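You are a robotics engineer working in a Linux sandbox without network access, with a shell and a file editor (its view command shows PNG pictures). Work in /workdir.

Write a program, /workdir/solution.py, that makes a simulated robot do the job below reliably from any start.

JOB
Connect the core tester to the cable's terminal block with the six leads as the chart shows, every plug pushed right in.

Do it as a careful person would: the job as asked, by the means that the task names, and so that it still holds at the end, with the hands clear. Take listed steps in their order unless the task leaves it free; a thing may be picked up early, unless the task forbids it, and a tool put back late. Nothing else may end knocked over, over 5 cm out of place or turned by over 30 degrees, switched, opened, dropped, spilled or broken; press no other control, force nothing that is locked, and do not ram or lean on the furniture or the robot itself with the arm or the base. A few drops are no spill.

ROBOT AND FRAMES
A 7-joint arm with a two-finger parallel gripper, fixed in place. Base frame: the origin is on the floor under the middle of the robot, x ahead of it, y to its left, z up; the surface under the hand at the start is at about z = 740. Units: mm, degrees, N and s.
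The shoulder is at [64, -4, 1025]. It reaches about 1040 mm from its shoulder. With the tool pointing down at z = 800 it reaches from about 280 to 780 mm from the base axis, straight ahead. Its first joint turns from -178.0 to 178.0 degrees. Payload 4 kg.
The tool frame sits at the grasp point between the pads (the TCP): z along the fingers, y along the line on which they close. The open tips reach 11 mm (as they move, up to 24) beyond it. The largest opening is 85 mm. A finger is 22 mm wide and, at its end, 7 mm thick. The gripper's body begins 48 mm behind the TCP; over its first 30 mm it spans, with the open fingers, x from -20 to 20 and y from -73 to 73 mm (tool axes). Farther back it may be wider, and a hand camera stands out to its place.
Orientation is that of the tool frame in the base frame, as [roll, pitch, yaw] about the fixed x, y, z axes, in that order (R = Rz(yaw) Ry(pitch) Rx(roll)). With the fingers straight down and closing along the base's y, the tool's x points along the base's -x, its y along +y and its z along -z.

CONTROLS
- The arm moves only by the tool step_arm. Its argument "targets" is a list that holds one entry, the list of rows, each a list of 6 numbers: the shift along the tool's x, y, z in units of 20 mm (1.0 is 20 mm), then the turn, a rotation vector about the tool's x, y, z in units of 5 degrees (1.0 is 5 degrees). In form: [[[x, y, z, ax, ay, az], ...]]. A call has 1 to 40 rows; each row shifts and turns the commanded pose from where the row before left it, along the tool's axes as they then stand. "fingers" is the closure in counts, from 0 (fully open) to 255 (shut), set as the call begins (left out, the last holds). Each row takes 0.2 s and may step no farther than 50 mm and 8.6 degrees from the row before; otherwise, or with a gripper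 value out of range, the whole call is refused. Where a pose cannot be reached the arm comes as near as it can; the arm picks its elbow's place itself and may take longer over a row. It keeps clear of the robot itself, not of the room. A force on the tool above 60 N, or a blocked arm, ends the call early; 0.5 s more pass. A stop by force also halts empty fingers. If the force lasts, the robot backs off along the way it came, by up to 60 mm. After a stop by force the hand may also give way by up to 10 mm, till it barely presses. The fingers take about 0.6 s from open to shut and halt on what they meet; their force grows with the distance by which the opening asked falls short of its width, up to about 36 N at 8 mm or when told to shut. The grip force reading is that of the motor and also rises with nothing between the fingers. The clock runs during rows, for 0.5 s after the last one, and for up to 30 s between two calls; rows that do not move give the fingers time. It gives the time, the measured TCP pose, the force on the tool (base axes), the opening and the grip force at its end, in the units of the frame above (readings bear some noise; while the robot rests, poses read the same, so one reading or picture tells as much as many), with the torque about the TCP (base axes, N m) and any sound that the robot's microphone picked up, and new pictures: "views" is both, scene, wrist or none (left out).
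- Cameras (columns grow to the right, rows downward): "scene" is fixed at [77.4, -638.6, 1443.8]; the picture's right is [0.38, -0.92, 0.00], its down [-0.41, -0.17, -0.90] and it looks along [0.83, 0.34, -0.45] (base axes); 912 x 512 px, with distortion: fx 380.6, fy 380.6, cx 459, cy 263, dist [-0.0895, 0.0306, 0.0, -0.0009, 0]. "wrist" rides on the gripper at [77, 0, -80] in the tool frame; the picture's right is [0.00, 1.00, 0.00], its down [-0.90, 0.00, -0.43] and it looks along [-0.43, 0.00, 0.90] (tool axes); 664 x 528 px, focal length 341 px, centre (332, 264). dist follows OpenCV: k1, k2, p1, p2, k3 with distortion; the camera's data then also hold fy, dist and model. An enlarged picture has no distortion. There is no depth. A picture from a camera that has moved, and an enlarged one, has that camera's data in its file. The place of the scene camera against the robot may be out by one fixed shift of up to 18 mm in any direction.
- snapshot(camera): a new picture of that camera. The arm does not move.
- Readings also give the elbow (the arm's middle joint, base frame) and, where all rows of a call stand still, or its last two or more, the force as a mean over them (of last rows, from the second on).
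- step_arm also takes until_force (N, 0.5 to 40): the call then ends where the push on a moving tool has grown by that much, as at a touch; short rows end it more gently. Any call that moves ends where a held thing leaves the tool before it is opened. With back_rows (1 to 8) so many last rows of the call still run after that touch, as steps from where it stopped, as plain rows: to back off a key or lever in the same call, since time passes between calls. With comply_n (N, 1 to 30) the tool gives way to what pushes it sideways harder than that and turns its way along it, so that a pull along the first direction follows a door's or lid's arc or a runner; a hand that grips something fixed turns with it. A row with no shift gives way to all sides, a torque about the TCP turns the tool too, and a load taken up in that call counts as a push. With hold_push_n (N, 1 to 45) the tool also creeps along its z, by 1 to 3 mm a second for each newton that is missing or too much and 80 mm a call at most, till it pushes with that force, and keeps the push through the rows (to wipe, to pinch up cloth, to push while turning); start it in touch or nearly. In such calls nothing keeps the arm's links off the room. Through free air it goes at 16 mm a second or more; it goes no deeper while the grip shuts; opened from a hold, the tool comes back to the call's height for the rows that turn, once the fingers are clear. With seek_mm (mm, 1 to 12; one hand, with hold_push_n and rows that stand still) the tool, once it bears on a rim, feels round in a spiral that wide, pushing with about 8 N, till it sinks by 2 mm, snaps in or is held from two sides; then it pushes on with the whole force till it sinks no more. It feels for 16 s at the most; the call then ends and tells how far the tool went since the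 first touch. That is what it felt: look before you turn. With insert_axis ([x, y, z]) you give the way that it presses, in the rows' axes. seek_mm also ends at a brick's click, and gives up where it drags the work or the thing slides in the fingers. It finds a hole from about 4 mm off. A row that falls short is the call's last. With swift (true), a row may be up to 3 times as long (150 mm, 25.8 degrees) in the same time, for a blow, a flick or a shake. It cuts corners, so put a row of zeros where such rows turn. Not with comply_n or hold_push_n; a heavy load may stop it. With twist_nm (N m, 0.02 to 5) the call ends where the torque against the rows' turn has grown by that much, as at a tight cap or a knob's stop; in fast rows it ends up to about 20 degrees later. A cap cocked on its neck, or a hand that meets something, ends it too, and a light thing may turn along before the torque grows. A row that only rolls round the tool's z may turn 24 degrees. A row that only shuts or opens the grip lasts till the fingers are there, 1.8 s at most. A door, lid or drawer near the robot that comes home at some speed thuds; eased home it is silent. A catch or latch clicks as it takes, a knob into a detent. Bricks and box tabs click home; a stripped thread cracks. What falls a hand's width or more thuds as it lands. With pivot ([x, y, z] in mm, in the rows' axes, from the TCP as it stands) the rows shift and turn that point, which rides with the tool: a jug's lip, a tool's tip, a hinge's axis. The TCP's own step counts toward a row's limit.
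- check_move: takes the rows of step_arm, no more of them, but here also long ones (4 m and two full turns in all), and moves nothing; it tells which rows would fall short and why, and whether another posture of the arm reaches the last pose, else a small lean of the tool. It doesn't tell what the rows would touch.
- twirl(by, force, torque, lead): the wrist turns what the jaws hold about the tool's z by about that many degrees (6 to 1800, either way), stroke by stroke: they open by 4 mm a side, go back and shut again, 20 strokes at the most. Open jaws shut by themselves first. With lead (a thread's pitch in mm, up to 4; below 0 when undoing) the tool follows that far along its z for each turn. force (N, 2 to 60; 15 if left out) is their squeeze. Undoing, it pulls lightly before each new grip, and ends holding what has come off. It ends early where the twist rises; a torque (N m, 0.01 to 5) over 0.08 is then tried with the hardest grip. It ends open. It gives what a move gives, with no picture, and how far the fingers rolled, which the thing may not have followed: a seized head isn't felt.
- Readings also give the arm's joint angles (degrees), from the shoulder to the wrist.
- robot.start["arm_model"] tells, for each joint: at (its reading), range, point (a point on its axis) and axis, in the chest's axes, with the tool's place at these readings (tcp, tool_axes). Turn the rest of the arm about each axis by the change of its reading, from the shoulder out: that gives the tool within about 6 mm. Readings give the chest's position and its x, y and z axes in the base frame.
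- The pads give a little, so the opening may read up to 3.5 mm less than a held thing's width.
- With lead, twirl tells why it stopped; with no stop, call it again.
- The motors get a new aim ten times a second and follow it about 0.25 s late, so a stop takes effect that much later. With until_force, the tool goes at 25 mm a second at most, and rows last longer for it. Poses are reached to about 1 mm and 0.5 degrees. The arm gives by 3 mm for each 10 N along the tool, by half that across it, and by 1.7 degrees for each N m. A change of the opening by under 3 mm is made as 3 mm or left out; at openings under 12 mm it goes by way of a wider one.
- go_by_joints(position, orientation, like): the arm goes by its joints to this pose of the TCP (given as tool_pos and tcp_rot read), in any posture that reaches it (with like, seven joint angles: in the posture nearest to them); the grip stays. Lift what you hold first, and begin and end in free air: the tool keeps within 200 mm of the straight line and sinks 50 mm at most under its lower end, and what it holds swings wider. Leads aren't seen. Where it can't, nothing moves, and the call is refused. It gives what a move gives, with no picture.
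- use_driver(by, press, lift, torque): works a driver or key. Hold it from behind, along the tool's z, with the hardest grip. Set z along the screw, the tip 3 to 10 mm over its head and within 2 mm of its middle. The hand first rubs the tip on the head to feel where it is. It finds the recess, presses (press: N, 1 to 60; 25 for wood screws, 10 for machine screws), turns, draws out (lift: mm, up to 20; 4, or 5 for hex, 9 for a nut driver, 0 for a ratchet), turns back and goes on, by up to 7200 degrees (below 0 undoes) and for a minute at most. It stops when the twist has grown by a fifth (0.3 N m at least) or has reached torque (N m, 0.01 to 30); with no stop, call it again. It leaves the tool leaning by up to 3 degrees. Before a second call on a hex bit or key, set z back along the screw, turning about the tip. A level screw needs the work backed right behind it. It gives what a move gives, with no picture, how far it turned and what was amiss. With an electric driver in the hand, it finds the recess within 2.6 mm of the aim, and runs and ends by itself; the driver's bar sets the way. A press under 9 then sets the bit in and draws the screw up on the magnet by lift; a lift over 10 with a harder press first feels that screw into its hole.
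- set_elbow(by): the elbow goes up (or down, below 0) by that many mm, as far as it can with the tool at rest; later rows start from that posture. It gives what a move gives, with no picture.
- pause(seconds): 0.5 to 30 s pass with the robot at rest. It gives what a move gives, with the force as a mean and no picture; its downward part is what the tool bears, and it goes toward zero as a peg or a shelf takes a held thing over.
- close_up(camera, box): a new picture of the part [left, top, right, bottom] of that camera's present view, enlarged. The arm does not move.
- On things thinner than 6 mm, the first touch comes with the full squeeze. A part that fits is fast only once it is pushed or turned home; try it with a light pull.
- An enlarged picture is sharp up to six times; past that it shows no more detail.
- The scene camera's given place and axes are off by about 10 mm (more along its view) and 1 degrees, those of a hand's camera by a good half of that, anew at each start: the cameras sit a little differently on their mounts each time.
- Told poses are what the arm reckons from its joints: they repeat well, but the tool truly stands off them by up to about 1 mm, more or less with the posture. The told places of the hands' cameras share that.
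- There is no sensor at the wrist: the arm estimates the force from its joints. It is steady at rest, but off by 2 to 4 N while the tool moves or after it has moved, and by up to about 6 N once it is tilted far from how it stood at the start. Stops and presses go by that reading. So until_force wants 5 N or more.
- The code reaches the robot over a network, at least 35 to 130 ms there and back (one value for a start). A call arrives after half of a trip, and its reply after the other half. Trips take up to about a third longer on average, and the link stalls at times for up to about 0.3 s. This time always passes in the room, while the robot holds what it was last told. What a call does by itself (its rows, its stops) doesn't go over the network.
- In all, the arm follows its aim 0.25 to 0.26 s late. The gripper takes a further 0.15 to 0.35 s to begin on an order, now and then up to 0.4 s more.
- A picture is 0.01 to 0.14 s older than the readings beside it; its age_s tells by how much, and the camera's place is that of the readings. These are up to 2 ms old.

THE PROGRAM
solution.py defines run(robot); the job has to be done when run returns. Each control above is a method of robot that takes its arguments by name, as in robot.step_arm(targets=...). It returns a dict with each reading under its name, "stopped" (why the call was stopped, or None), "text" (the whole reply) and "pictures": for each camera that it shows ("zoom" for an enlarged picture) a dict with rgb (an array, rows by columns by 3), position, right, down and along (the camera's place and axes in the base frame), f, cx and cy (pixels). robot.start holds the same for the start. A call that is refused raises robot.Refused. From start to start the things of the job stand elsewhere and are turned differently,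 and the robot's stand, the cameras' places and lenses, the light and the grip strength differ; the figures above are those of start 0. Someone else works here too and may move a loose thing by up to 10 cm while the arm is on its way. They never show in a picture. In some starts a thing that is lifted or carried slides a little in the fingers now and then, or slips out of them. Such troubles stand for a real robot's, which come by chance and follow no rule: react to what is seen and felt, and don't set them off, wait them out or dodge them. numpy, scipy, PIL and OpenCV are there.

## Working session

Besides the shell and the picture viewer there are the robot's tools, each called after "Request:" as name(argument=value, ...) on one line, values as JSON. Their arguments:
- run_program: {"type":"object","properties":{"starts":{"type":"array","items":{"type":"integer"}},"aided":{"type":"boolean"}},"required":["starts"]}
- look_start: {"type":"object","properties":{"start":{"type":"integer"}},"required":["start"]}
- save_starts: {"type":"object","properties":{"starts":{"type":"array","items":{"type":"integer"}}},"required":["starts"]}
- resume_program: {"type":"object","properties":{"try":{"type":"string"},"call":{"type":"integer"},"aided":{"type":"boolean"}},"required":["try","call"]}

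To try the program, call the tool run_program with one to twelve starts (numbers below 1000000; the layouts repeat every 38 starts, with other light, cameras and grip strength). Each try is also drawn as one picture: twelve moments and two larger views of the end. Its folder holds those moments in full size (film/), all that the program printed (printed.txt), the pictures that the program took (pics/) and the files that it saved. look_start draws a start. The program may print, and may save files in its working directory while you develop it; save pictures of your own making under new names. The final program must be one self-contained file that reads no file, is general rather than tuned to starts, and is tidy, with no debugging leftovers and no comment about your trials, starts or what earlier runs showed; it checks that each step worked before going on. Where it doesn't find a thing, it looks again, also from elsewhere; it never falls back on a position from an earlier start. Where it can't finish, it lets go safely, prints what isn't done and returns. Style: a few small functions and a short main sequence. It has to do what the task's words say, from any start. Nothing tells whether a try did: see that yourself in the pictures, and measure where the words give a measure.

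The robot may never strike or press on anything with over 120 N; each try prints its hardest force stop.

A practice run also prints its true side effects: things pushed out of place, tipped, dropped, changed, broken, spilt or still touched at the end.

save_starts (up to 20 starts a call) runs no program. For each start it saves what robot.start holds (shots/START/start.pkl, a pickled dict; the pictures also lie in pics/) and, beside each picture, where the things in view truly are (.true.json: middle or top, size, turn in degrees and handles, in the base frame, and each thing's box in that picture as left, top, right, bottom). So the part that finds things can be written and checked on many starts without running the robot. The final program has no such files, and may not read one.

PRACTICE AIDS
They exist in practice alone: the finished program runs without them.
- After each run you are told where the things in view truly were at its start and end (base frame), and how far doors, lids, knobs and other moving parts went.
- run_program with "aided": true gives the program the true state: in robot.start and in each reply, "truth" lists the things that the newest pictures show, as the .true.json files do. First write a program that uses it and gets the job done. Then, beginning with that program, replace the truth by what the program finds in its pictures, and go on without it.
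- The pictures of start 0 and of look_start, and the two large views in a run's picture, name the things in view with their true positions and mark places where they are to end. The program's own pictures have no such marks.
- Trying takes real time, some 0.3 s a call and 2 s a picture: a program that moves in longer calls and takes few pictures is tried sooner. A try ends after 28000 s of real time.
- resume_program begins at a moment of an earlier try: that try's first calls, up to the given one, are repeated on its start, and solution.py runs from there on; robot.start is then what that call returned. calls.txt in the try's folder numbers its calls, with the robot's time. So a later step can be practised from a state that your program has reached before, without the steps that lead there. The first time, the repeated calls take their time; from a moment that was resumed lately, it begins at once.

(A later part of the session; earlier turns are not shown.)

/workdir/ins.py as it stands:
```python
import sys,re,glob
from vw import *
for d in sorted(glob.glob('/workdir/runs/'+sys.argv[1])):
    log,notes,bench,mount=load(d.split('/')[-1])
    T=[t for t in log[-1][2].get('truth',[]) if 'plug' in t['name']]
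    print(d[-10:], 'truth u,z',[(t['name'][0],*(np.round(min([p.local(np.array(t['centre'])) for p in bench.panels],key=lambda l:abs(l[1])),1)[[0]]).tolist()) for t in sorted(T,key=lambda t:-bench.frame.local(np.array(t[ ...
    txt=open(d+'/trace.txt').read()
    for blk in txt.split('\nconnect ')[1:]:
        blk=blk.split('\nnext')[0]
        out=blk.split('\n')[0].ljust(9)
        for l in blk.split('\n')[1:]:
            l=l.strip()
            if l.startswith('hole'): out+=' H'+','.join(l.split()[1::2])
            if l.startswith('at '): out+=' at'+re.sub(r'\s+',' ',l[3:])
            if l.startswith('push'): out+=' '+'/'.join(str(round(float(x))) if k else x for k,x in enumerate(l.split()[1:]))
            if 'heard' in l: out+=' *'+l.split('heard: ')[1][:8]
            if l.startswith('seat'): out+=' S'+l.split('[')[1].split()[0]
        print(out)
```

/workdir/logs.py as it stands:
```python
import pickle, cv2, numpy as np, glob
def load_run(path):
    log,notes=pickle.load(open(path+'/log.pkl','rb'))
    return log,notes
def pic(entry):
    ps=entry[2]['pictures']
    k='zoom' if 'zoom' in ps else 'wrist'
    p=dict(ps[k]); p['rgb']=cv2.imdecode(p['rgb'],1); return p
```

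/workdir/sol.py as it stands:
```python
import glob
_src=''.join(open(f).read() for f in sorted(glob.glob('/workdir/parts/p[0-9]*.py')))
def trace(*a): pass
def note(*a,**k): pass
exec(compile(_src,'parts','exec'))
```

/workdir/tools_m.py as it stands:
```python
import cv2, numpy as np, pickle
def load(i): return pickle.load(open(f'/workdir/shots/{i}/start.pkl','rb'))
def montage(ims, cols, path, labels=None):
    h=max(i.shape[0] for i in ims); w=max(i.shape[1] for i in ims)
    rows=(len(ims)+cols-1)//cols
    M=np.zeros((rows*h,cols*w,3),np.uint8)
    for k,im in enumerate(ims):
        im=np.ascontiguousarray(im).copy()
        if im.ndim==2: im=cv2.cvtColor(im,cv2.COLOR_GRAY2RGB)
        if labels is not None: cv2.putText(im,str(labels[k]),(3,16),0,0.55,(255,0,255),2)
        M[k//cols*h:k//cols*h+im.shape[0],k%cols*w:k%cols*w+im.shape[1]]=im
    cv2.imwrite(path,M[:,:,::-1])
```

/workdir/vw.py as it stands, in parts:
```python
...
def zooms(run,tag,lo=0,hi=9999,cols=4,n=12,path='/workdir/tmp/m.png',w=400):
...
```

View /workdir/tmp/m.png

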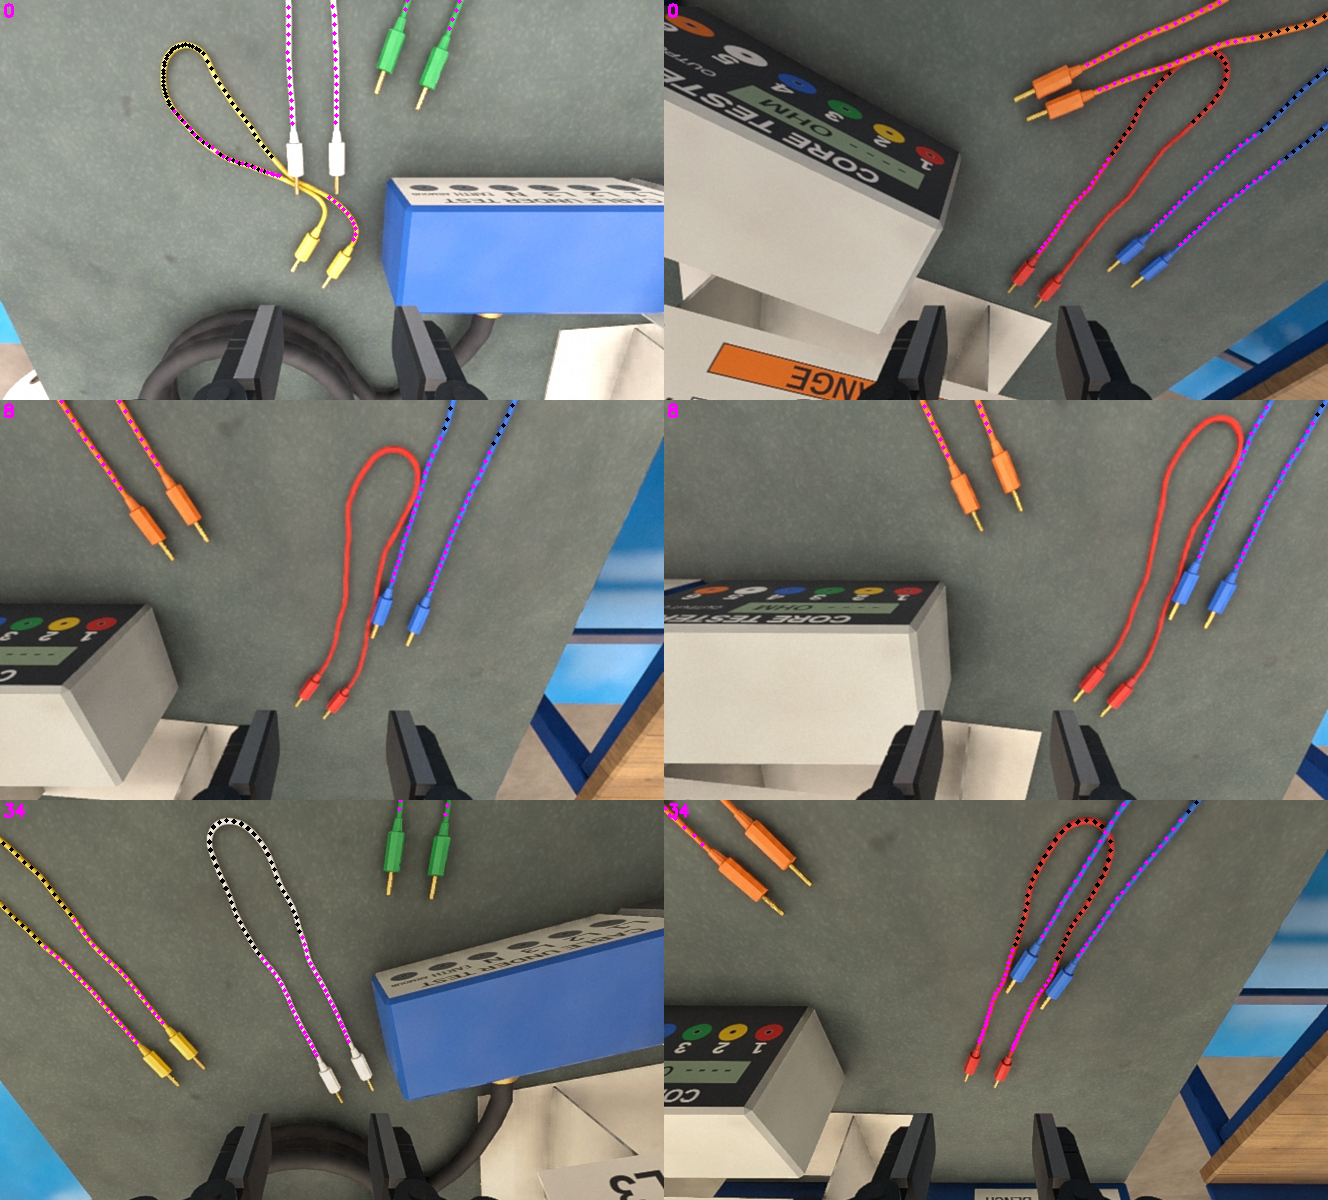

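Request:
run_program(starts=[1,8,9,5,7,4,14,15,16,17,18,34], aided=true)

```text
start 1: the program ran to its end; ended at 667 s after 467 calls; force stops 0; side effects: none; picture: runs/014_start1/film.png
truly, at the start (base frame, mm): red lead middle [89.0, 588.0, 743.0]; red plug middle [191.0, 693.0, 747.0], turned -52.0 degrees; red plug middle [215.0, 663.0, 747.0], turned -52.0 degrees; yellow lead middle [780.0, 194.0, 743.0]; yellow plug middle [789.0, 340.0, 747.0], turned -11.0 degrees; yellow plug middle [827.0, 333.0, 747.0], turned -11.0 degrees; green lead middle [518.0, 201.0, 745.0]; green plug middle [586.0, 333.0, 746.0], turned -35.0 degrees; green plug middle [617.0, 308.0, 746.0], turned -40.0 degrees; blue lead middle [123.0, 703.0, 743.0]; blue plug middle [241.0, 791.0, 747.0], turned -61.0 degrees; blue plug middle [260.0, 758.0, 747.0], turned -61.0 degrees; white lead middle [565.0, 183.0, 744.0]; white plug middle [699.0, 236.0, 747.0], turned -71.0 degrees; white plug middle [712.0, 202.0, 747.0], turned -76.0 degrees; orange lead middle [212.0, 422.0, 742.0]
truly, at the end (base frame, mm): red lead middle [375.0, 468.0, 762.0]; red plug middle [540.0, 450.0, 785.0], turned -45.0 degrees; red plug middle [356.0, 633.0, 785.0], turned -45.0 degrees; yellow lead middle [362.0, 450.0, 765.0]; yellow plug middle [516.0, 474.0, 785.0], turned -45.0 degrees; yellow plug middle [380.0, 610.0, 785.0], turned -45.0 degrees; green lead middle [448.0, 426.0, 767.0]; green plug middle [403.0, 587.0, 785.0], turned -45.0 degrees; green plug middle [610.0, 380.0, 785.0], turned 134.0 degrees; blue lead middle [415.0, 401.0, 768.0]; blue plug middle [586.0, 404.0, 785.0], turned -45.0 degrees; blue plug middle [426.0, 563.0, 785.0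], turned -45.0 degrees; white lead middle [466.0, 385.0, 763.0]; white plug middle [633.0, 357.0, 785.0], turned -45.0 degrees; white plug middle [450.0, 540.0, 785.0], turned -45.0 degrees; orange lead middle [423.0, 373.0, 754.0]
real 920

start 8: the program ran to its end; ended at 594 s after 395 calls; force stops 0; side effects: none; picture: runs/014_start8/film.png
truly, at the start (base frame, mm): red lead middle [539.0, 527.0, 743.0]; red plug middle [686.0, 502.0, 747.0], turned -121.0 degrees; red plug middle [666.0, 470.0, 747.0], turned -121.0 degrees; yellow lead middle [570.0, -243.0, 743.0]; yellow plug middle [684.0, -174.0, 747.0], turned -111.0 degrees; yellow plug middle [671.0, -209.0, 747.0], turned -111.0 degrees; green lead middle [362.0, -122.0, 743.0]; green plug middle [506.0, -92.0, 747.0], turned -86.0 degrees; green plug middle [509.0, -130.0, 747.0], turned -86.0 degrees; blue lead middle [431.0, 598.0, 743.0]; blue plug middle [577.0, 583.0, 747.0], turned -103.0 degrees; blue plug middle [569.0, 546.0, 747.0], turned -103.0 degrees; white lead middle [470.0, -377.0, 743.0]; white plug middle [582.0, -281.0, 747.0], turned -57.0 degrees; white plug middle [602.0, -313.0, 747.0], turned -57.0 degrees; orange lead middle [351.0, 299.0, 743.0]
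truly, at the end (base frame, mm): red lead middle [443.0, 166.0, 767.0]; red plug middle [550.0, 36.0, 785.0], turned -90.0 degrees; red plug middle [550.0, 295.0, 785.0], turned -90.0 degrees; yellow lead middle [437.0, 173.0, 762.0]; yellow plug middle [550.0, 69.0, 785.0], turned -90.0 degrees; yellow plug middle [550.0, 262.0, 785.0], turned -90.0 degrees; green lead middle [431.0, 86.0, 758.0]; green plug middle [550.0, 229.0, 785.0], turned -90.0 degrees; green plug middle [550.0, -63.0, 785.0], turned -90.0 degrees; blue lead middle [430.0, 88.0, 767.0]; blue plug middle [550.0, -30.0, 785.0], turned -90.0 degrees; blue plug middle [550.0, 196.0, 785.0], turned -90.0 degrees; white lead middle [439.0, 33.0, 764.0]; white plug middle [550.0, -96.0, 785.0], turned -90.0 degrees; white plug middle [550.0, 163.0, 785.0], turned -90.0 degrees; orange lead middle [418.0, 66.0, 759.0]
real 737

start 9: the program ran to its end; ended at 632 s after 433 calls; force stops 0; side effects: none; picture: runs/014_start9/film.png
truly, at the start (base frame, mm): red lead middle [94.0, 637.0, 743.0]; red plug middle [211.0, 727.0, 747.0], turned -58.0 degrees; red plug middle [230.0, 694.0, 747.0], turned -55.0 degrees; yellow lead middle [685.0, 96.0, 743.0]; yellow plug middle [753.0, 226.0, 747.0], turned -35.0 degrees; yellow plug middle [784.0, 204.0, 747.0], turned -35.0 degrees; green lead middle [398.0, 63.0, 740.0]; green plug middle [466.0, 195.0, 747.0], turned -32.0 degrees; green plug middle [482.0, 178.0, 746.0], turned -30.0 degrees; blue lead middle [64.0, 578.0, 744.0]; blue plug middle [58.0, 724.0, 747.0], turned -9.0 degrees; blue plug middle [117.0, 719.0, 747.0], turned -13.0 degrees; white lead middle [541.0, 113.0, 743.0]; white plug middle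 [665.0, 190.0, 747.0], turned -68.0 degrees; white plug middle [683.0, 155.0, 747.0], turned -68.0 degrees; orange lead middle [59.0, 473.0, 744.0]
truly, at the end (base frame, mm): red lead middle [304.0, 391.0, 770.0]; red plug middle [286.0, 562.0, 785.0], turned 135.0 degrees; red plug middle [469.0, 379.0, 785.0], turned 135.0 degrees; yellow lead middle [292.0, 384.0, 761.0]; yellow plug middle [446.0, 403.0, 785.0], turned -45.0 degrees; yellow plug middle [309.0, 539.0, 785.0], turned -45.0 degrees; green lead middle [367.0, 344.0, 765.0]; green plug middle [539.0, 309.0, 785.0], turned -45.0 degrees; green plug middle [333.0, 516.0, 785.0], turned -45.0 degrees; blue lead middle [349.0, 344.0, 766.0]; blue plug middle [516.0, 333.0, 785.0], turned -45.0 degrees; blue plug middle [356.0, 492.0, 785.0], turned -45.0 degrees; white lead middle [395.0, 299.0, 762.0]; white plug middle [562.0, 286.0, 785.0], turned -45.0 degrees; white plug middle [379.0, 469.0, 785.0], turned -45.0 degrees; orange lead middle [345.0, 308.0, 755.0]
real 881

start 5: the program ran to its end; ended at 597 s after 410 calls; force stops 0; side effects: none; picture: runs/014_start5/film.png
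truly, at the start (base frame, mm): red lead middle [529.0, 394.0, 743.0]; red plug middle [668.0, 413.0, 747.0], turned -76.0 degrees; red plug middle [677.0, 376.0, 747.0], turned -76.0 degrees; yellow lead middle [382.0, -363.0, 743.0]; yellow plug middle [523.0, -322.0, 747.0], turned -81.0 degrees; yellow plug middle [529.0, -359.0, 747.0], turned -81.0 degrees; green lead middle [360.0, -72.0, 743.0]; green plug middle [505.0, -43.0, 747.0], turned -86.0 degrees; green plug middle [507.0, -81.0, 747.0], turned -86.0 degrees; blue lead middle [375.0, 536.0, 743.0]; blue plug middle [519.0, 568.0, 747.0], turned -85.0 degrees; blue plug middle [522.0, 531.0, 747.0], turned -85.0 degrees; white lead middle [514.0, -305.0, 743.0]; white plug middle [637.0, -277.0, 747.0], turned -54.0 degrees; white plug middle [659.0, -308.0, 747.0], turned -54.0 degrees; orange lead middle [350.0, 264.0, 743.0]
truly, at the end (base frame, mm): red lead middle [442.0, 169.0, 767.0]; red plug middle [550.0, 295.0, 785.0], turned 90.0 degrees; red plug middle [550.0, 36.0, 785.0], turned 90.0 degrees; yellow lead middle [414.0, 166.0, 762.0]; yellow plug middle [550.0, 262.0, 785.0], turned -90.0 degrees; yellow plug middle [550.0, 69.0, 785.0], turned -90.0 degrees; green lead middle [431.0, 85.0, 760.0]; green plug middle [550.0, 229.0, 785.0], turned -90.0 degrees; green plug middle [550.0, -63.0, 785.0], turned -90.0 degrees; blue lead middle [432.0, 85.0, 764.0]; blue plug middle [550.0, -30.0, 785.0], turned -90.0 degrees; blue plug middle [550.0, 196.0, 785.0], turned -90.0 degrees; white lead middle [441.0, 33.0, 770.0]; white plug middle [550.0, -96.0, 785.0], turned -90.0 degrees; white plug middle [550.0, 163.0, 785.0], turned -90.0 degrees; orange lead middle [418.0, 66.0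, 760.0]
real 736

start 7: the program ran to its end; ended at 637 s after 415 calls; force stops 0; side effects: none; picture: runs/014_start7/film.png
truly, at the start (base frame, mm): red lead middle [129.0, 534.0, 743.0]; red plug middle [207.0, 659.0, 747.0], turned -39.0 degrees; red plug middle [237.0, 635.0, 747.0], turned -39.0 degrees; yellow lead middle [659.0, 244.0, 743.0]; yellow plug middle [801.0, 283.0, 747.0], turned -82.0 degrees; yellow plug middle [806.0, 245.0, 747.0], turned -82.0 degrees; green lead middle [565.0, 36.0, 743.0]; green plug middle [598.0, 180.0, 747.0], turned -20.0 degrees; green plug middle [633.0, 167.0, 747.0], turned -20.0 degrees; blue lead middle [116.0, 664.0, 743.0]; blue plug middle [209.0, 777.0, 747.0], turned -47.0 degrees; blue plug middle [235.0, 749.0, 747.0], turned -47.0 degrees; white lead middle [699.0, 52.0, 743.0]; white plug middle [736.0, 194.0, 747.0], turned -22.0 degrees; white plug middle [772.0, 180.0, 747.0], turned -22.0 degrees; orange lead middle [258.0, 492.0, 743.0]
truly, at the end (base frame, mm): red lead middle [374.0, 395.0, 760.0]; red plug middle [540.0, 379.0, 785.0], turned -45.0 degrees; red plug middle [357.0, 562.0, 785.0], turned -45.0 degrees; yellow lead middle [367.0, 423.0, 770.0]; yellow plug middle [516.0, 403.0, 785.0], turned 135.0 degrees; yellow plug middle [380.0, 539.0, 785.0], turned 135.0 degrees; green lead middle [438.0, 345.0, 761.0]; green plug middle [610.0, 309.0, 785.0], turned -45.0 degrees; green plug middle [403.0, 516.0, 785.0], turned -45.0 degrees; blue lead middle [424.0, 329.0, 764.0]; blue plug middle [587.0, 333.0, 785.0], turned -45.0 degrees; blue plug middle [427.0, 492.0, 785.0], turned -45.0 degrees; white lead middle [466.0, 302.0, 761.0];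 white plug middle [633.0, 286.0, 785.0], turned -45.0 degrees; white plug middle [450.0, 469.0, 785.0], turned -45.0 degrees; orange lead middle [423.0, 309.0, 762.0]
real 753

start 4: the program ran to its end; ended at 543 s after 383 calls; force stops 0; side effects: none; picture: runs/014_start4/film.png
truly, at the start (base frame, mm): red lead middle [154.0, 688.0, 743.0]; red plug middle [230.0, 815.0, 747.0], turned -59.0 degrees; red plug middle [249.0, 783.0, 747.0], turned -59.0 degrees; yellow lead middle [682.0, 159.0, 743.0]; yellow plug middle [752.0, 290.0, 747.0], turned -47.0 degrees; yellow plug middle [778.0, 262.0, 747.0], turned -47.0 degrees; green lead middle [463.0, 132.0, 743.0]; green plug middle [523.0, 266.0, 747.0], turned -32.0 degrees; green plug middle [556.0, 246.0, 747.0], turned -32.0 degrees; blue lead middle [39.0, 644.0, 743.0]; blue plug middle [133.0, 757.0, 747.0], turned -47.0 degrees; blue plug middle [159.0, 729.0, 747.0], turned -47.0 degrees; white lead middle [552.0, 17.0, 742.0]; white plug middle [604.0, 155.0, 747.0], turned -28.0 degrees; white plug middle [637.0, 137.0, 747.0], turned -28.0 degrees; orange lead middle [137.0, 529.0, 743.0]
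truly, at the end (base frame, mm): red lead middle [340.0, 435.0, 765.0]; red plug middle [504.0, 415.0, 785.0], turned -45.0 degrees; red plug middle [321.0, 598.0, 785.0], turned -45.0 degrees; yellow lead middle [330.0, 410.0, 761.0]; yellow plug middle [481.0, 438.0, 785.0], turned -45.0 degrees; yellow plug middle [344.0, 575.0, 785.0], turned -45.0 degrees; green lead middle [384.0, 366.0, 759.0]; green plug middle [368.0, 551.0, 785.0], turned -45.0 degrees; green plug middle [574.0, 345.0, 785.0], turned -45.0 degrees; blue lead middle [384.0, 365.0, 766.0]; blue plug middle [551.0, 368.0, 785.0], turned -45.0 degrees; blue plug middle [391.0, 528.0, 785.0], turned -45.0 degrees; white lead middle [431.0, 338.0, 764.0]; white plug middle [598.0, 322.0, 785.0], turned -45.0 degrees; white plug middle [415.0, 505.0, 785.0], turned -45.0 degrees; orange lead middle [388.0, 343.0, 760.0]
real 643

start 14: the program ran to its end; ended at 633 s after 435 calls; force stops 0; side effects: none; picture: runs/014_start14/film.png
truly, at the start (base frame, mm): red lead middle [129.0, 590.0, 743.0]; red plug middle [199.0, 719.0, 747.0], turned -36.0 degrees; red plug middle [230.0, 697.0, 747.0], turned -36.0 degrees; yellow lead middle [650.0, -47.0, 743.0]; yellow plug middle [665.0, 100.0, 747.0], turned -13.0 degrees; yellow plug middle [702.0, 91.0, 747.0], turned -13.0 degrees; green lead middle [492.0, 112.0, 743.0]; green plug middle [523.0, 256.0, 747.0], turned -20.0 degrees; green plug middle [559.0, 243.0, 747.0], turned -20.0 degrees; blue lead middle [102.0, 741.0, 743.0]; blue plug middle [181.0, 865.0, 747.0], turned -40.0 degrees; blue plug middle [210.0, 841.0, 747.0], turned -40.0 degrees; white lead middle [647.0, 176.0, 743.0]; white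 plug middle [690.0, 314.0, 747.0], turned -19.0 degrees; white plug middle [726.0, 301.0, 747.0], turned -19.0 degrees; orange lead middle [206.0, 381.0, 742.0]
truly, at the end (base frame, mm): red lead middle [336.0, 428.0, 764.0]; red plug middle [504.0, 415.0, 785.0], turned -45.0 degrees; red plug middle [321.0, 598.0, 785.0], turned -45.0 degrees; yellow lead middle [326.0, 419.0, 764.0]; yellow plug middle [481.0, 438.0, 785.0], turned -45.0 degrees; yellow plug middle [344.0, 575.0, 785.0], turned -45.0 degrees; green lead middle [384.0, 365.0, 760.0]; green plug middle [368.0, 551.0, 785.0], turned -45.0 degrees; green plug middle [574.0, 345.0, 785.0], turned -45.0 degrees; blue lead middle [389.0, 364.0, 772.0]; blue plug middle [391.0, 528.0, 785.0], turned 135.0 degrees; blue plug middle [551.0, 368.0, 785.0], turned 135.0 degrees; white lead middle [430.0, 336.0, 763.0]; white plug middle [598.0, 322.0, 785.0], turned -45.0 degrees; white plug middle [414.0, 505.0, 785.0], turned -45.0 degrees; orange lead middle [385.0, 335.0, 759.0]
real 777

start 15: the program ran to its end; ended at 760 s after 493 calls; force stops 0; side effects: none; picture: runs/014_start15/film.png
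truly, at the start (base frame, mm): red lead middle [146.0, 606.0, 744.0]; red plug middle [241.0, 717.0, 746.0], turned -44.0 degrees; red plug middle [267.0, 692.0, 746.0], turned -47.0 degrees; yellow lead middle [626.0, 91.0, 745.0]; yellow plug middle [739.0, 183.0, 747.0], turned 129.0 degrees; yellow plug middle [762.0, 139.0, 747.0], turned 107.0 degrees; green lead middle [541.0, 282.0, 743.0]; blue lead middle [127.0, 656.0, 744.0]; blue plug middle [191.0, 792.0, 747.0], turned -31.0 degrees; blue plug middle [216.0, 769.0, 747.0], turned -29.0 degrees; white lead middle [590.0, 171.0, 743.0]; white plug middle [694.0, 277.0, 747.0], turned -50.0 degrees; white plug middle [713.0, 246.0, 747.0], turned -56.0 degrees; orange lead middle [57.0, 516.0, 743.0]; orange plug middle [158.0, 618.0, 747.0], turned -57.0 degrees; orange plug middle [181.0, 597.0, 747.0], turned -44.0 degrees
truly, at the end (base frame, mm): red lead middle [257.0, 417.0, 759.0]; red plug middle [250.0, 598.0, 785.0], turned -45.0 degrees; red plug middle [434.0, 415.0, 785.0], turned -45.0 degrees; yellow lead middle [253.0, 440.0, 769.0]; yellow plug middle [410.0, 438.0, 785.0], turned 135.0 degrees; yellow plug middle [274.0, 575.0, 785.0], turned 135.0 degrees; green lead middle [327.0, 375.0, 767.0]; green plug middle [504.0, 345.0, 785.0], turned -45.0 degrees; green plug middle [297.0, 551.0, 785.0], turned -45.0 degrees; blue lead middle [317.0, 374.0, 762.0]; blue plug middle [320.0, 528.0, 785.0], turned 135.0 degrees; blue plug middle [480.0, 368.0, 785.0], turned 135.0 degrees; white lead middle [357.0, 344.0, 762.0]; white plug middle [527.0, 322.0, 785.0], turned -45.0 degrees; white plug middle [344.0, 505.0, 785.0], turned -45.0 degrees; orange lead middle [356.0, 336.0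, 759.0]
real 1040

start 16: the program ran to its end; ended at 676 s after 440 calls; force stops 0; side effects: none; picture: runs/014_start16/film.png
truly, at the start (base frame, mm): red lead middle [126.0, 647.0, 743.0]; red plug middle [225.0, 758.0, 747.0], turned -62.0 degrees; red plug middle [242.0, 725.0, 747.0], turned -62.0 degrees; yellow lead middle [656.0, 40.0, 747.0]; yellow plug middle [775.0, 126.0, 747.0], turned 125.0 degrees; yellow plug middle [794.0, 79.0, 747.0], turned 103.0 degrees; green lead middle [380.0, 135.0, 742.0]; green plug middle [483.0, 241.0, 747.0], turned -51.0 degrees; green plug middle [506.0, 211.0, 747.0], turned -51.0 degrees; blue lead middle [-76.0, 568.0, 742.0]; blue plug middle [44.0, 653.0, 747.0], turned -62.0 degrees; blue plug middle [62.0, 620.0, 747.0], turned -62.0 degrees; white lead middle [670.0, 113.0, 744.0]; white plug middle [743.0, 238.0, 746.0], turned -42.0 degrees; white plug middle [777.0, 218.0, 746.0], turned -35.0 degrees; orange lead middle [153.0, 412.0, 743.0]
truly, at the end (base frame, mm): red lead middle [302.0, 398.0, 763.0]; red plug middle [469.0, 380.0, 785.0], turned -45.0 degrees; red plug middle [286.0, 563.0, 785.0], turned -45.0 degrees; yellow lead middle [330.0, 372.0, 771.0]; yellow plug middle [446.0, 403.0, 785.0], turned 135.0 degrees; yellow plug middle [309.0, 539.0, 785.0], turned -44.0 degrees; green lead middle [351.0, 327.0, 760.0]; green plug middle [333.0, 516.0, 785.0], turned -45.0 degrees; green plug middle [539.0, 310.0, 785.0], turned -45.0 degrees; blue lead middle [352.0, 330.0, 764.0]; blue plug middle [516.0, 333.0, 785.0], turned -45.0 degrees; blue plug middle [356.0, 493.0, 785.0], turned -45.0 degrees; white lead middle [390.0, 325.0, 777.0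]; white plug middle [562.0, 286.0, 785.0], turned -45.0 degrees; white plug middle [379.0, 469.0, 785.0], turned -45.0 degrees; orange lead middle [346.0, 305.0, 756.0]
real 941

start 17: the program ran to its end; ended at 610 s after 405 calls; force stops 0; side effects: none; picture: runs/014_start17/film.png
truly, at the start (base frame, mm): red lead middle [0.0, 526.0, 744.0]; red plug middle [106.0, 623.0, 747.0], turned -53.0 degrees; red plug middle [123.0, 608.0, 747.0], turned -56.0 degrees; yellow lead middle [645.0, 9.0, 743.0]; yellow plug middle [740.0, 121.0, 747.0], turned -47.0 degrees; yellow plug middle [765.0, 93.0, 747.0], turned -47.0 degrees; green lead middle [468.0, 28.0, 742.0]; green plug middle [528.0, 162.0, 747.0], turned -31.0 degrees; green plug middle [560.0, 142.0, 747.0], turned -31.0 degrees; blue lead middle [98.0, 693.0, 743.0]; blue plug middle [146.0, 828.0, 747.0], turned -18.0 degrees; blue plug middle [182.0, 816.0, 747.0], turned -18.0 degrees; white lead middle [619.0, 164.0, 743.0]; white plug middle [743.0, 244.0, 747.0], turned -65.0 degrees; white plug middle [759.0, 209.0, 747.0], turned -65.0 degrees; orange lead middle [80.0, 515.0, 743.0]
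truly, at the end (base frame, mm): red lead middle [293.0, 398.0, 768.0]; red plug middle [286.0, 563.0, 785.0], turned 135.0 degrees; red plug middle [469.0, 380.0, 785.0], turned 135.0 degrees; yellow lead middle [287.0, 385.0, 770.0]; yellow plug middle [446.0, 403.0, 785.0], turned -45.0 degrees; yellow plug middle [309.0, 539.0, 785.0], turned -45.0 degrees; green lead middle [355.0, 374.0, 764.0]; green plug middle [539.0, 310.0, 785.0], turned -45.0 degrees; green plug middle [332.0, 516.0, 785.0], turned -45.0 degrees; blue lead middle [351.0, 328.0, 768.0]; blue plug middle [516.0, 333.0, 785.0], turned -45.0 degrees; blue plug middle [356.0, 493.0, 785.0], turned -45.0 degrees; white lead middle [395.0, 302.0, 761.0]; white plug middle [562.0, 286.0, 785.0], turned -45.0 degrees; white plug middle [379.0, 469.0, 785.0], turned -45.0 degrees; orange lead middle [350.0, 299.0, 760.0]
real 758

start 18: the program ran to its end; ended at 551 s after 384 calls; force stops 0; side effects: none; picture: runs/014_start18/film.png
truly, at the start (base frame, mm): red lead middle [500.0, 369.0, 743.0]; red plug middle [648.0, 385.0, 747.0], turned -105.0 degrees; red plug middle [639.0, 348.0, 747.0], turned -105.0 degrees; yellow lead middle [434.0, -483.0, 743.0]; yellow plug middle [564.0, -414.0, 747.0], turned -69.0 degrees; yellow plug middle [577.0, -450.0, 747.0], turned -69.0 degrees; green lead middle [323.0, -261.0, 743.0]; green plug middle [446.0, -180.0, 747.0], turned -64.0 degrees; green plug middle [462.0, -214.0, 747.0], turned -64.0 degrees; blue lead middle [289.0, 433.0, 741.0]; blue plug middle [436.0, 428.0, 747.0], turned -99.0 degrees; blue plug middle [430.0, 391.0, 747.0], turned -99.0 degrees; white lead middle [482.0, -286.0, 743.0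]; white plug middle [629.0, -308.0, 747.0], turned -120.0 degrees; white plug middle [610.0, -341.0, 747.0], turned -120.0 degrees; orange lead middle [335.0, 123.0, 743.0]
truly, at the end (base frame, mm): red lead middle [445.0, 68.0, 764.0]; red plug middle [550.0, -63.0, 785.0], turned -90.0 degrees; red plug middle [550.0, 195.0, 785.0], turned -90.0 degrees; yellow lead middle [426.0, 65.0, 763.0]; yellow plug middle [550.0, -31.0, 785.0], turned -90.0 degrees; yellow plug middle [550.0, 162.0, 785.0], turned -90.0 degrees; green lead middle [430.0, -16.0, 759.0]; green plug middle [550.0, 129.0, 785.0], turned -90.0 degrees; green plug middle [550.0, -163.0, 785.0], turned -90.0 degrees; blue lead middle [430.0, -11.0, 768.0]; blue plug middle [550.0, -130.0, 785.0], turned -90.0 degrees; blue plug middle [550.0, 96.0, 785.0], turned -90.0 degrees; white lead middle [448.0, -63.0, 770.0]; white plug middle [550.0, 63.0, 785.0], turned -90.0 degrees; white plug middle [550.0, -195.0, 785.0], turned -90.0 degrees; orange lead middle [413.0, -36.0, 762.0]
real 679

start 34: the program ran to its end; ended at 684 s after 460 calls; force stops 0; side effects: none; picture: runs/014_start34/film.png
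truly, at the start (base frame, mm): red lead middle [14.0, 776.0, 743.0]; red plug middle [134.0, 860.0, 747.0], turned -62.0 degrees; red plug middle [152.0, 826.0, 747.0], turned -62.0 degrees; yellow lead middle [631.0, 81.0, 743.0]; yellow plug middle [678.0, 221.0, 747.0], turned -26.0 degrees; yellow plug middle [713.0, 204.0, 747.0], turned -26.0 degrees; green lead middle [286.0, 264.0, 743.0]; green plug middle [409.0, 344.0, 747.0], turned -64.0 degrees; green plug middle [426.0, 310.0, 747.0], turned -64.0 degrees; blue lead middle [-119.0, 748.0, 743.0]; blue plug middle [15.0, 811.0, 747.0], turned -71.0 degrees; blue plug middle [26.0, 773.0, 747.0], turned -73.0 degrees; white lead middle [538.0, 265.0, 743.0]; white plug middle [606.0, 395.0, 747.0], turned -35.0 degrees; white plug middle [637.0, 373.0, 747.0], turned -35.0 degrees; orange lead middle [85.0, 433.0, 743.0]
truly, at the end (base frame, mm): red lead middle [225.0, 469.0, 767.0]; red plug middle [398.0, 450.0, 785.0], turned -45.0 degrees; red plug middle [215.0, 633.0, 785.0], turned -45.0 degrees; yellow lead middle [220.0, 453.0, 760.0]; yellow plug middle [375.0, 474.0, 785.0], turned -45.0 degrees; yellow plug middle [238.0, 610.0, 785.0], turned -45.0 degrees; green lead middle [280.0, 398.0, 760.0]; green plug middle [262.0, 587.0, 785.0], turned -45.0 degrees; green plug middle [468.0, 380.0, 785.0], turned -45.0 degrees; blue lead middle [280.0, 399.0, 766.0]; blue plug middle [445.0, 404.0, 785.0], turned -45.0 degrees; blue plug middle [285.0, 563.0, 785.0], turned -45.0 degrees; white lead middle [322.0, 373.0, 764.0]; white plug middle [492.0, 357.0, 785.0], turned -45.0 degrees; white plug middle [308.0, 540.0, 785.0], turned -45.0 degrees; orange lead middle [276.0, 374.0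, 759.0]
real 852
```

```bash
cd /workdir; python3 sm.py '014_*'; cp -r parts old/parts_v3
```

```text
1 (L1) n=10 u=-10.3..-9.5 off=2.2 o1 stop#51 MISS o0 g0 Tg g1 w0 stop#177 MISS w1 r0 Tr r1 b0 b1 Ty y1 y0 SLID stop#397 MISS stop#405 MISS stop#413 MISS stop#421 MISS Fyh y0 RECHECK RECHECK
4 (L4) n=10 u=-9.3..-8.3 off=0.9 g0 g1 o0 o1 w1 Tw w0 y1 y0 r0 r1 Tb b0 b1
5 (L5) n=10 u=-9.5..-9.3 off=0.4 g0 g1 o0 To o1 b0 b1 Tr Tr r0 r1 Ty y1 y0 w1 w0
7 (L7) n=10 u=-9.5..-8.2 off=1.1 g1 g0 r0 r1 w1 w0 To o0 o1 b0 b1 Ty Ty Ty Ty y1 y0
8 (L8) n=10 u=-10.1..-9.9 off=0.7 g0 g1 o0 o1 Ty y1 Ty y0 w1 w0 Tr r0 r1 b0 b1
9 (L9) n=10 u=-9.7..-8.8 off=0.3 o1 o0 Tg g0 stop#116 SLID MISS stop#124 MISS MISS stop#140 MISS stop#145 Fgh g1 g0 w1 w0 y1 y0 b0 b1 Tr Tr r1 r0
14 (L14) n=10 u=-9.7..-8.9 off=0.5 o1 o0 g0 g1 SLID stop#129 Fgh g1 w1 w0 LOST [thud stopped] Fwh w0 r0 r1 y1 y0 Tb Tb Tb Tb b0 b1 RECHECK RECHECK
15 (L15) n=10 u=-9.9..-9.1 off=1.1 To o0 To To To To o1 w1 w0 Tb Tb b0 b1 r1 r0 Tg LOST y1 y0 Tg g1 g0
16 (L16) n=10 u=-10.7..-9.9 off=0.9 o1 o0 g0 g1 r0 r1 b0 b1 y1 Ty Ty Ty Ty Ty y0 Tw Tw w0 w1 SLID RECHECK
17 (L17) n=10 u=-9.9..-9.1 off=0.5 Tg g1 Tg g0 Tr w1 w0 o1 o0 Tr r0 r1 y1 y0 b0 b1
18 (L18) n=10 u=-10.4..-10.2 off=0.7 g0 g1 o1 o0 w1 LOST Fwh r0 r1 Fw y1 LOST Fyh y1 y0 b0 b1 w1 Tw w0
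34 (L34) n=10 u=-10.4..-9.1 off=0.8 g0 g1 o1 PRESS o0 Tw w1 w0 y1 y0 OOR#289 NOTOWb OOR#298 NOTOWb OOR#306 NOTOWb Tr r0 Tr r1 Tb b0 b1 RECHECK RECHECK
```

```bash
cd /workdir && python3 ins.py '014_start1' | cut -c1-250; python3 ins.py '014_start16' | cut -c1-250
```

```text
014_start1 truth u,z [('r', -10.2), ('y', -9.5), ('g', -9.5), ('b', -10.3), ('w', -9.6), ('y', -9.9), ('r', -9.9), ('b', -9.8), ('g', -9.8), ('w', -9.8)]
orange 1  H0.85,0.3,0.6 at[-1.2 0.1 -0.2] H0.61,0.4,0.9 at[-1.5 -0.1 0.5] 8.6/1/1/0/0 10.2/6/1/0/0 11.2/11/0/0/0 14.4/13/1/0/0 *snap 17.3/16/0/0/0 17.7/24/0/2/-1 S-10.7
orange 0  H0.77,0.1,0.4 at[-1.5 0. 0.4] 9.0/3/0/1/0 9.3/10/0/0/0 10.7/14/-1/-1/0 13.7/16/-1/-3/0 *snap 15.6/19/0/-1/0 16.3/26/-1/0/0 S-10.8
green 0   H0.81,-0.1,0.4 at[-1.7 -0.1 0.2] 9.8/-1/0/-1/0 10.1/6/-2/0/0 10.9/11/-3/0/0 12.2/16/-2/-1/-1 *snap 16.3/15/-2/-2/0 16.6/21/-4/0/-1 S-10.3
green 1   H0.75,0.3,0.5 at[-2.4 0.5 -0.2] 10.2/3/0/0/0 10.5/10/1/1/0 11.9/16/1/0/0 *snap 16.8/12/1/-2/0 17.3/20/1/0/0 S-10.
white 0   H0.98,0.0,0.3 at[-1.1 -0.1 0. ] H0.74,-0.2,0.2 at[-1.2 -0.4 -0.3] 9.6/0/-1/0/0 11.0/4/-2/-1/0 12.3/10/-2/0/0 *snap 15.6/11/-1/-1/0 17.2/16/-3/0/-1 17.2/22/-4/1/-1 S-10.5
white 1   H0.86,0.2,0.5 at[-2.1 0.3 0.5] 9.8/-1/0/0/0 11.7/2/0/-2/0 14.7/4/0/-2/0 15.5/13/1/1/0 *snap 19.9/12/1/-2/0 20.0/20/1/0/0 S-10.6
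red 0     H0.89,0.3,0.3 at[-1.2 0.5 -0.1] 9.9/-1/1/0/0 11.6/3/0/1/-1 12.6/6/0/0/-1 12.9/16/-3/3/-1 *snap 17.8/13/-1/1/0 18.5/19/-3/2/-1 S-10.8
red 1     H0.77,0.2,0.6 at[-0.9 0. -0.3] 10.2/0/-1/0/0 11.6/5/-1/0/0 13.0/10/0/1/0 *snap 16.9/8/0/-1/0 16.9/17/-1/1/0 S-10.3
blue 0    H0.84,-0.1,0.2 at[-1.8 0.2 0.2] 9.6/2/-1/1/0 10.8/5/-2/0/0 13.0/8/-2/1/0 *snap 15.7/11/-2/0/0 15.9/18/-4/1/-1 S-10.5
blue 1    H0.73,0.2,0.7 at[-1.6 0.4 0.1] 10.3/0/0/0/0 11.7/4/1/0/0 13.1/9/1/1/0 *snap 16.9/9/1/-1/0 17.1/15/0/0/0 S-10.6
yellow 1  H0.79,0.4,0.7 at[-1.8 -0.2 0.5] 8.6/3/0/1/0 9.7/8/0/0/0 12.7/10/1/-1/0 *snap 15.0/13/1/-1/0 15.3/20/1/1/-1 S-11.
yellow 0  H0.75,0.0,0.3 at[-1.8 -0.5 0.7] H0.28,2.7,3.1 at[-2.3 0. 0.2] H0.29,3.2,2.4 at[-1.8 0.1 -0.6] H0.38,-4.0,-3.9 at[-1.4 0.8 0.2]
yellow 0  H0.66,0.2,0.3 at[-1.9 -0. 0.1] 11.1/2/0/1/0 12.8/6/-1/1/0 15.8/6/-1/-1/0 *snap 17.7/10/-1/0/0 17.8/18/-3/2/0 S-10.7 S-10.2 S-11. S-10.4 S-10.6 S-10.6 S-10.8 S-11.1 S-12. S-10.1 S-10.9 S-10. S-11.9 S-10.7 S-10.8
14_start16 truth u,z [('r', -9.9), ('y', -10.6), ('g', -10.0), ('b', -10.0), ('w', -10.7), ('y', -10.2), ('r', -10.1), ('b', -9.9), ('g', -9.9), ('w', -10.5)]
orange 1  H0.92,0.1,0.0 at[-2. 0.1 -0.3] 9.5/-1/0/1/0 11.6/3/1/1/0 12.4/8/0/0/-1 13.3/13/0/1/-1 *snap 17.6/11/-1/-2/0 17.7/20/-1/1/0 S-10.2
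orange 0  H0.95,0.2,-0.2 at[-1.9 -0.9 0.2] 9.7/0/0/0/0 11.6/3/0/-3/0 12.7/10/1/-1/0 13.4/15/0/0/0 *snap 17.8/12/1/-3/0 17.9/22/-1/1/0 S-10.7
green 0   H1.02,0.1,-0.1 at[-1.8 -0.1 -0.1] 10.9/1/1/0/-1 12.8/5/0/1/0 15.3/6/0/-2/0 *snap 17.6/11/-1/0/0 17.6/18/-2/0/-1 S-10.2
green 1   H0.93,0.3,0.0 at[-1.9 -0.6 -0.3] 10.7/0/1/-1/0 12.6/3/1/0/0 13.6/7/0/0/0 *snap 18.4/5/0/-3/0 18.4/13/-1/1/0 S-10.
red 0     H1.09,0.1,-0.2 at[-1.7 -0.2 -0.2] 10.1/1/-1/1/0 12.4/4/-2/1/0 13.4/8/-3/0/0 *snap 16.8/8/-3/-2/0 18.0/12/-4/0/0 S-10.3
red 1     H0.97,0.3,0.1 at[-1.1 -0. 0.3] 10.6/0/0/1/0 12.7/4/0/0/0 14.5/6/-1/-2/0 *snap 17.9/9/-1/-1/0 17.9/17/-1/1/0 S-10.1
blue 0    H1.01,0.1,-0.2 at[-1.6 -0.4 -0.3] 10.2/-1/0/0/0 11.2/3/0/-2/0 12.4/8/0/-2/0 *snap 16.3/8/0/-3/0 16.8/14/-1/-1/0 S-10.5
blue 1    H0.94,0.3,0.0 at[-1.1 0.1 -0.3] 9.8/1/0/1/0 11.7/2/1/-2/0 13.0/6/0/-2/0 16.1/8/0/-3/0 *snap 18.0/13/0/-1/0 18.0/18/0/0/-1 S-10.3
yellow 1  H0.94,0.0,-0.2 at[-1.4 0.3 -0.4] 10.6/-2/0/-1/0 11.4/2/-1/-3/0 13.1/7/-1/-4/0 *snap 17.2/6/-1/-5/0 17.3/15/-1/-1/0 S-10.4
yellow 0  H0.95,0.0,-0.4 at[-1.8 0.5 -0.5] 11.1/0/-1/0/0 12.7/4/0/-1/0 15.5/6/-1/-1/0 *snap 17.8/10/-1/-1/0 17.8/16/-2/0/0 S-9.7
white 0   H1.05,0.1,0.0 at[-1.8 0.8 -0.1] 9.3/-1/0/1/0 11.0/2/0/1/0 11.8/7/0/1/0 12.9/13/-1/1/-1 *snap 17.1/12/1/-2/0 17.0/20/0/2/-1 S-10.
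white 1   H1.16,0.1,-0.1 at[-1.5 0.4 -0.1] 10.4/1/0/0/0 12.5/4/-1/0/0 13.6/8/0/0/-1 14.4/12/0/-2/0 *snap 18.8/10/-1/-6/0 18.8/19/0/-2/0 S-9.6 S-10.2 S-11.4 S-10.5 S-11.3 S-11. S-11.8 S-10.8 S-10.9 S-10.6 S-9.9 S-10.5 S-10.2 S-10.3
```

```bash
cd /workdir && python3 -c "
from vw import *
zooms('014_start1','held',385,430,cols=4,n=12)"; awk '/^connect yellow 0/{c++} c==1' runs/014_start1/trace.txt | head -60 | cut -c1-190
```

```text
connect yellow 0
      #390 t572.5 n6 [765.3, 312.7, 831.7] [-179.6, 19.1, -172.0] F [0.0, 2.2, 0.0] w 12.5 J [13, 70, -47, 43, -123, -65, -40]
      #391 t579.3 n31 [350.4, 577.2, 803.1] [-179.9, 19.7, -134.9] F [-1.2, 1.2, 0.7] w 12.5 J [42, 59, -48, 82, -112, -50, -68]
      #392 t580.3 n2 [350.1, 578.5, 804.3] [-179.8, 19.0, -134.9] F [-0.3, 1.6, 0.4] w 12.5 J [42, 59, -48, 81, -113, -52, -66]
   held [-1.1 -1.3 -1.1] p 0.3 fit 0.49 slid [ 0.  -0.9  0.9] -15.9 0.57 SLID
   hole 0.75 right 0.0 down 0.3
      #394 t582.0 n3 [348.8, 577.5, 800.3] [179.9, 32.7, -133.9] F [0.1, 0.6, -0.2] w 12.5 J [52, 50, -28, 97, -91, -31, -97]
      #395 t583.0 n2 [350.7, 578.9, 800.1] [179.9, 32.7, -133.9] F [-0.1, 0.5, 0.2] w 12.5 J [51, 51, -29, 97, -92, -31, -96]
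      #396 t584.0 n2 [352.5, 580.0, 801.3] [179.9, 32.7, -133.9] F [-0.6, 0.4, -0.5] w 12.5 J [51, 51, -29, 96, -92, -31, -95]
   at [-1.8 -0.5  0.7]
      #397 t585.7 n6 [354.3, 583.0, 800.0] [179.9, 32.4, -134.0] F [1.1, 1.0, 0.1] w 12.5 J [51, 51, -29, 95, -94, -32, -94] stopped in row 6: the force on the tool changed by as much as was
   in [ 1.5  0.3 -0.9]
   held [0.3 0.3 0.2] p 1.2 fit 0.59 slid [0.4 0.3 0.3] 0.6 0.59 
MISS
      #399 t587.4 n4 [345.2, 574.1, 800.3] [179.9, 32.4, -133.9] F [0.5, 1.2, -0.4] w 12.5 J [52, 50, -28, 98, -92, -31, -97]
      #400 t588.3 n2 [345.7, 575.4, 798.6] [-179.7, 32.8, -133.7] F [0.3, 0.6, -0.7] w 12.5 J [52, 50, -28, 98, -90, -31, -98]
   held [ 0.8 -0.   0.4] p -1.4 fit 0.62 slid [ 3.2  0.1 -0.2] -0.8 0.63 
   hole 0.28 right 2.7 down 3.1
      #402 t589.6 n2 [349.2, 578.1, 800.3] [179.8, 33.1, -134.1] F [-0.6, 0.8, -0.7] w 12.5 J [52, 50, -28, 97, -91, -31, -98]
      #403 t590.6 n2 [351.5, 579.4, 798.9] [179.8, 33.0, -134.0] F [-0.5, 0.7, -0.2] w 12.5 J [52, 51, -28, 97, -91, -31, -97]
      #404 t591.6 n2 [352.2, 580.5, 799.9] [179.8, 33.0, -134.0] F [0.0, 0.4, -0.8] w 12.5 J [52, 51, -28, 97, -91, -31, -97]
   at [-2.3  0.   0.2]
      #405 t593.2 n7 [354.4, 582.7, 800.2] [179.8, 33.0, -134.1] F [-0.7, 0.3, 0.2] w 12.5 J [52, 51, -28, 96, -92, -31, -96] stopped in row 5: the force on the tool changed by as much as wa
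   in [ 0.8 -0.1  0.5]
   held [ 0.   0.1 -0.3] p -1.1 fit 0.56 slid [ 0.1  0.1 -0.3] -1.0 0.56 
MISS
      #407 t594.9 n4 [345.6, 573.7, 799.6] [179.8, 33.0, -134.0] F [0.5, 2.7, 0.3] w 12.5 J [52, 50, -28, 98, -90, -31, -100]
      #408 t595.9 n2 [346.6, 574.9, 799.3] [179.8, 33.0, -134.0] F [-0.4, 2.1, 0.6] w 12.5 J [52, 50, -28, 98, -90, -31, -99]
   held [ 0.1  0.4 -0. ] p -0.2 fit 0.6 slid [ 2.4  0.4 -0.5] 0.8 0.61 
   hole 0.29 right 3.2 down 2.4
      #410 t597.1 n2 [350.6, 578.5, 799.7] [179.8, 33.0, -134.0] F [-1.2, 1.1, 0.5] w 12.5 J [52, 51, -28, 97, -91, -31, -98]
      #411 t598.1 n2 [351.4, 579.5, 800.7] [179.8, 33.0, -134.0] F [-1.1, 0.6, 0.0] w 12.5 J [52, 51, -28, 97, -91, -31, -97]
      #412 t599.2 n2 [353.3, 581.2, 799.7] [179.8, 33.0, -134.0] F [-1.1, 0.6, 0.2] w 12.5 J [52, 51, -28, 96, -91, -31, -97]
   at [-1.8  0.1 -0.6]
      #413 t600.7 n6 [354.8, 582.4, 799.9] [179.8, 33.1, -134.0] F [-1.3, 0.4, -0.3] w 12.5 J [52, 51, -28, 96, -92, -31, -96] stopped in row 4: the force on the tool changed by as much as w
   in [ 0.2 -0.1 -0.3]
   held [ 0.  0. -0.] p 0.6 fit 0.58 slid [-0.  0. -0.] 0.6 0.57 
MISS
      #415 t602.5 n4 [345.4, 573.3, 799.8] [-179.4, 33.1, -133.6] F [-0.8, 2.0, -0.2] w 12.5 J [53, 50, -27, 98, -90, -31, -99]
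      #416 t603.5 n2 [346.7, 575.2, 800.0] [-179.3, 33.1, -134.0] F [-0.4, 1.3, -0.1] w 12.5 J [53, 50, -27, 98, -90, -32, -99]
   held [ 0.7 -0.5  0.1] p 0.0 fit 0.61 slid [ 3.1 -0.4 -0.4] 0.8 0.62 
   hole 0.38 right -4.0 down -3.9
      #418 t604.7 n2 [350.0, 578.4, 800.5] [-179.7, 32.7, -133.7] F [-0.7, 1.4, -0.3] w 12.5 J [52, 50, -28, 97, -92, -31, -96]
      #419 t605.7 n2 [350.7, 579.2, 800.2] [-179.7, 32.7, -133.7] F [-1.3, 1.6, -0.2] w 12.5 J [52, 51, -28, 96, -92, -31, -96]
      #420 t606.9 n3 [352.3, 582.1, 800.5] [-179.7, 32.7, -133.7] F [-1.9, 1.7, -0.5] w 12.5 J [52, 51, -28, 96, -93, -31, -95]
   at [-1.4  0.8  0.2]
      #421 t608.5 n6 [354.4, 583.3, 800.7] [-179.7, 32.7, -133.7] F [-1.6, 1.6, -0.7] w 12.5 J [52, 51, -28, 95, -93, -31, -94] stopped in row 5: the force on the tool changed by as much as 
   in [1.  0.2 0.4]
   held [ 0.1  0.2 -0. ] p 0.5 fit 0.62 slid [-2.3  0.1  0.4] -0.0 0.58 
MISS
      #423 t610.2 n4 [344.7, 574.2, 800.2] [-179.7, 32.7, -133.7] F [0.2, 1.2, 1.1] w 12.5 J [52, 50, -28, 98, -91, -31, -98]
      #424 t611.2 n2 [347.0, 575.5, 798.7] [-179.9, 33.3, -133.8] F [-0.8, 0.8, 1.2] w 12.5 J [53, 50, -27, 98, -89, -30, -100]
      #425 t614.1 n11 [256.0, 557.1, 781.8] [-179.8, 12.2, -134.0] F [-0.8, 0.9, 0.2] w 12.5 J [50, 57, -45, 87, -120, -51, -70]
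      #426 t615.6 n5 [255.7, 557.4, 768.7] [-179.8, 12.4, -134.0] F [-0.8, 0.8, 4.6] w 12.5 J [50, 58, -44, 87, -119, -50, -71]
      #427 t617.4 n4 [255.6, 557.3, 766.8] [-179.8, 12.4, -134.0] F [-0.3, 2.5, 1.0] w 24.4 J [50, 58, -44, 87, -119, -49, -72]
      #428 t618.8 n4 [249.3, 550.7, 806.1] [-179.8, 12.4, -134.0] F [-0.7, 1.7, 0.1] w 24.4 J [49, 54, -46, 88, -122, -52, -70]
FAILED yellow held
      #429 t620.2 n4 [249.5, 550.5, 868.5] [-179.8, 12.4, -134.0] F [-1.4, 1.1, -1.4] w 24.4 J [47, 50, -50, 85, -128, -59, -65]
      #430 t622.0 n6 [219.7, 520.0, 995.8] [180.0, 0.3, -134.9] F [0.0, 2.1, -0.9] w 29.3 J [47, 45, -57, 67, -143, -85, -53]
      #431 t623.0 n2 [219.4, 521.4, 997.3] [-179.9, 0.2, -134.9] F [0.1, 1.4, -0.9] w 29.3 J [47, 45, -57, 67, -143, -86, -53]
```

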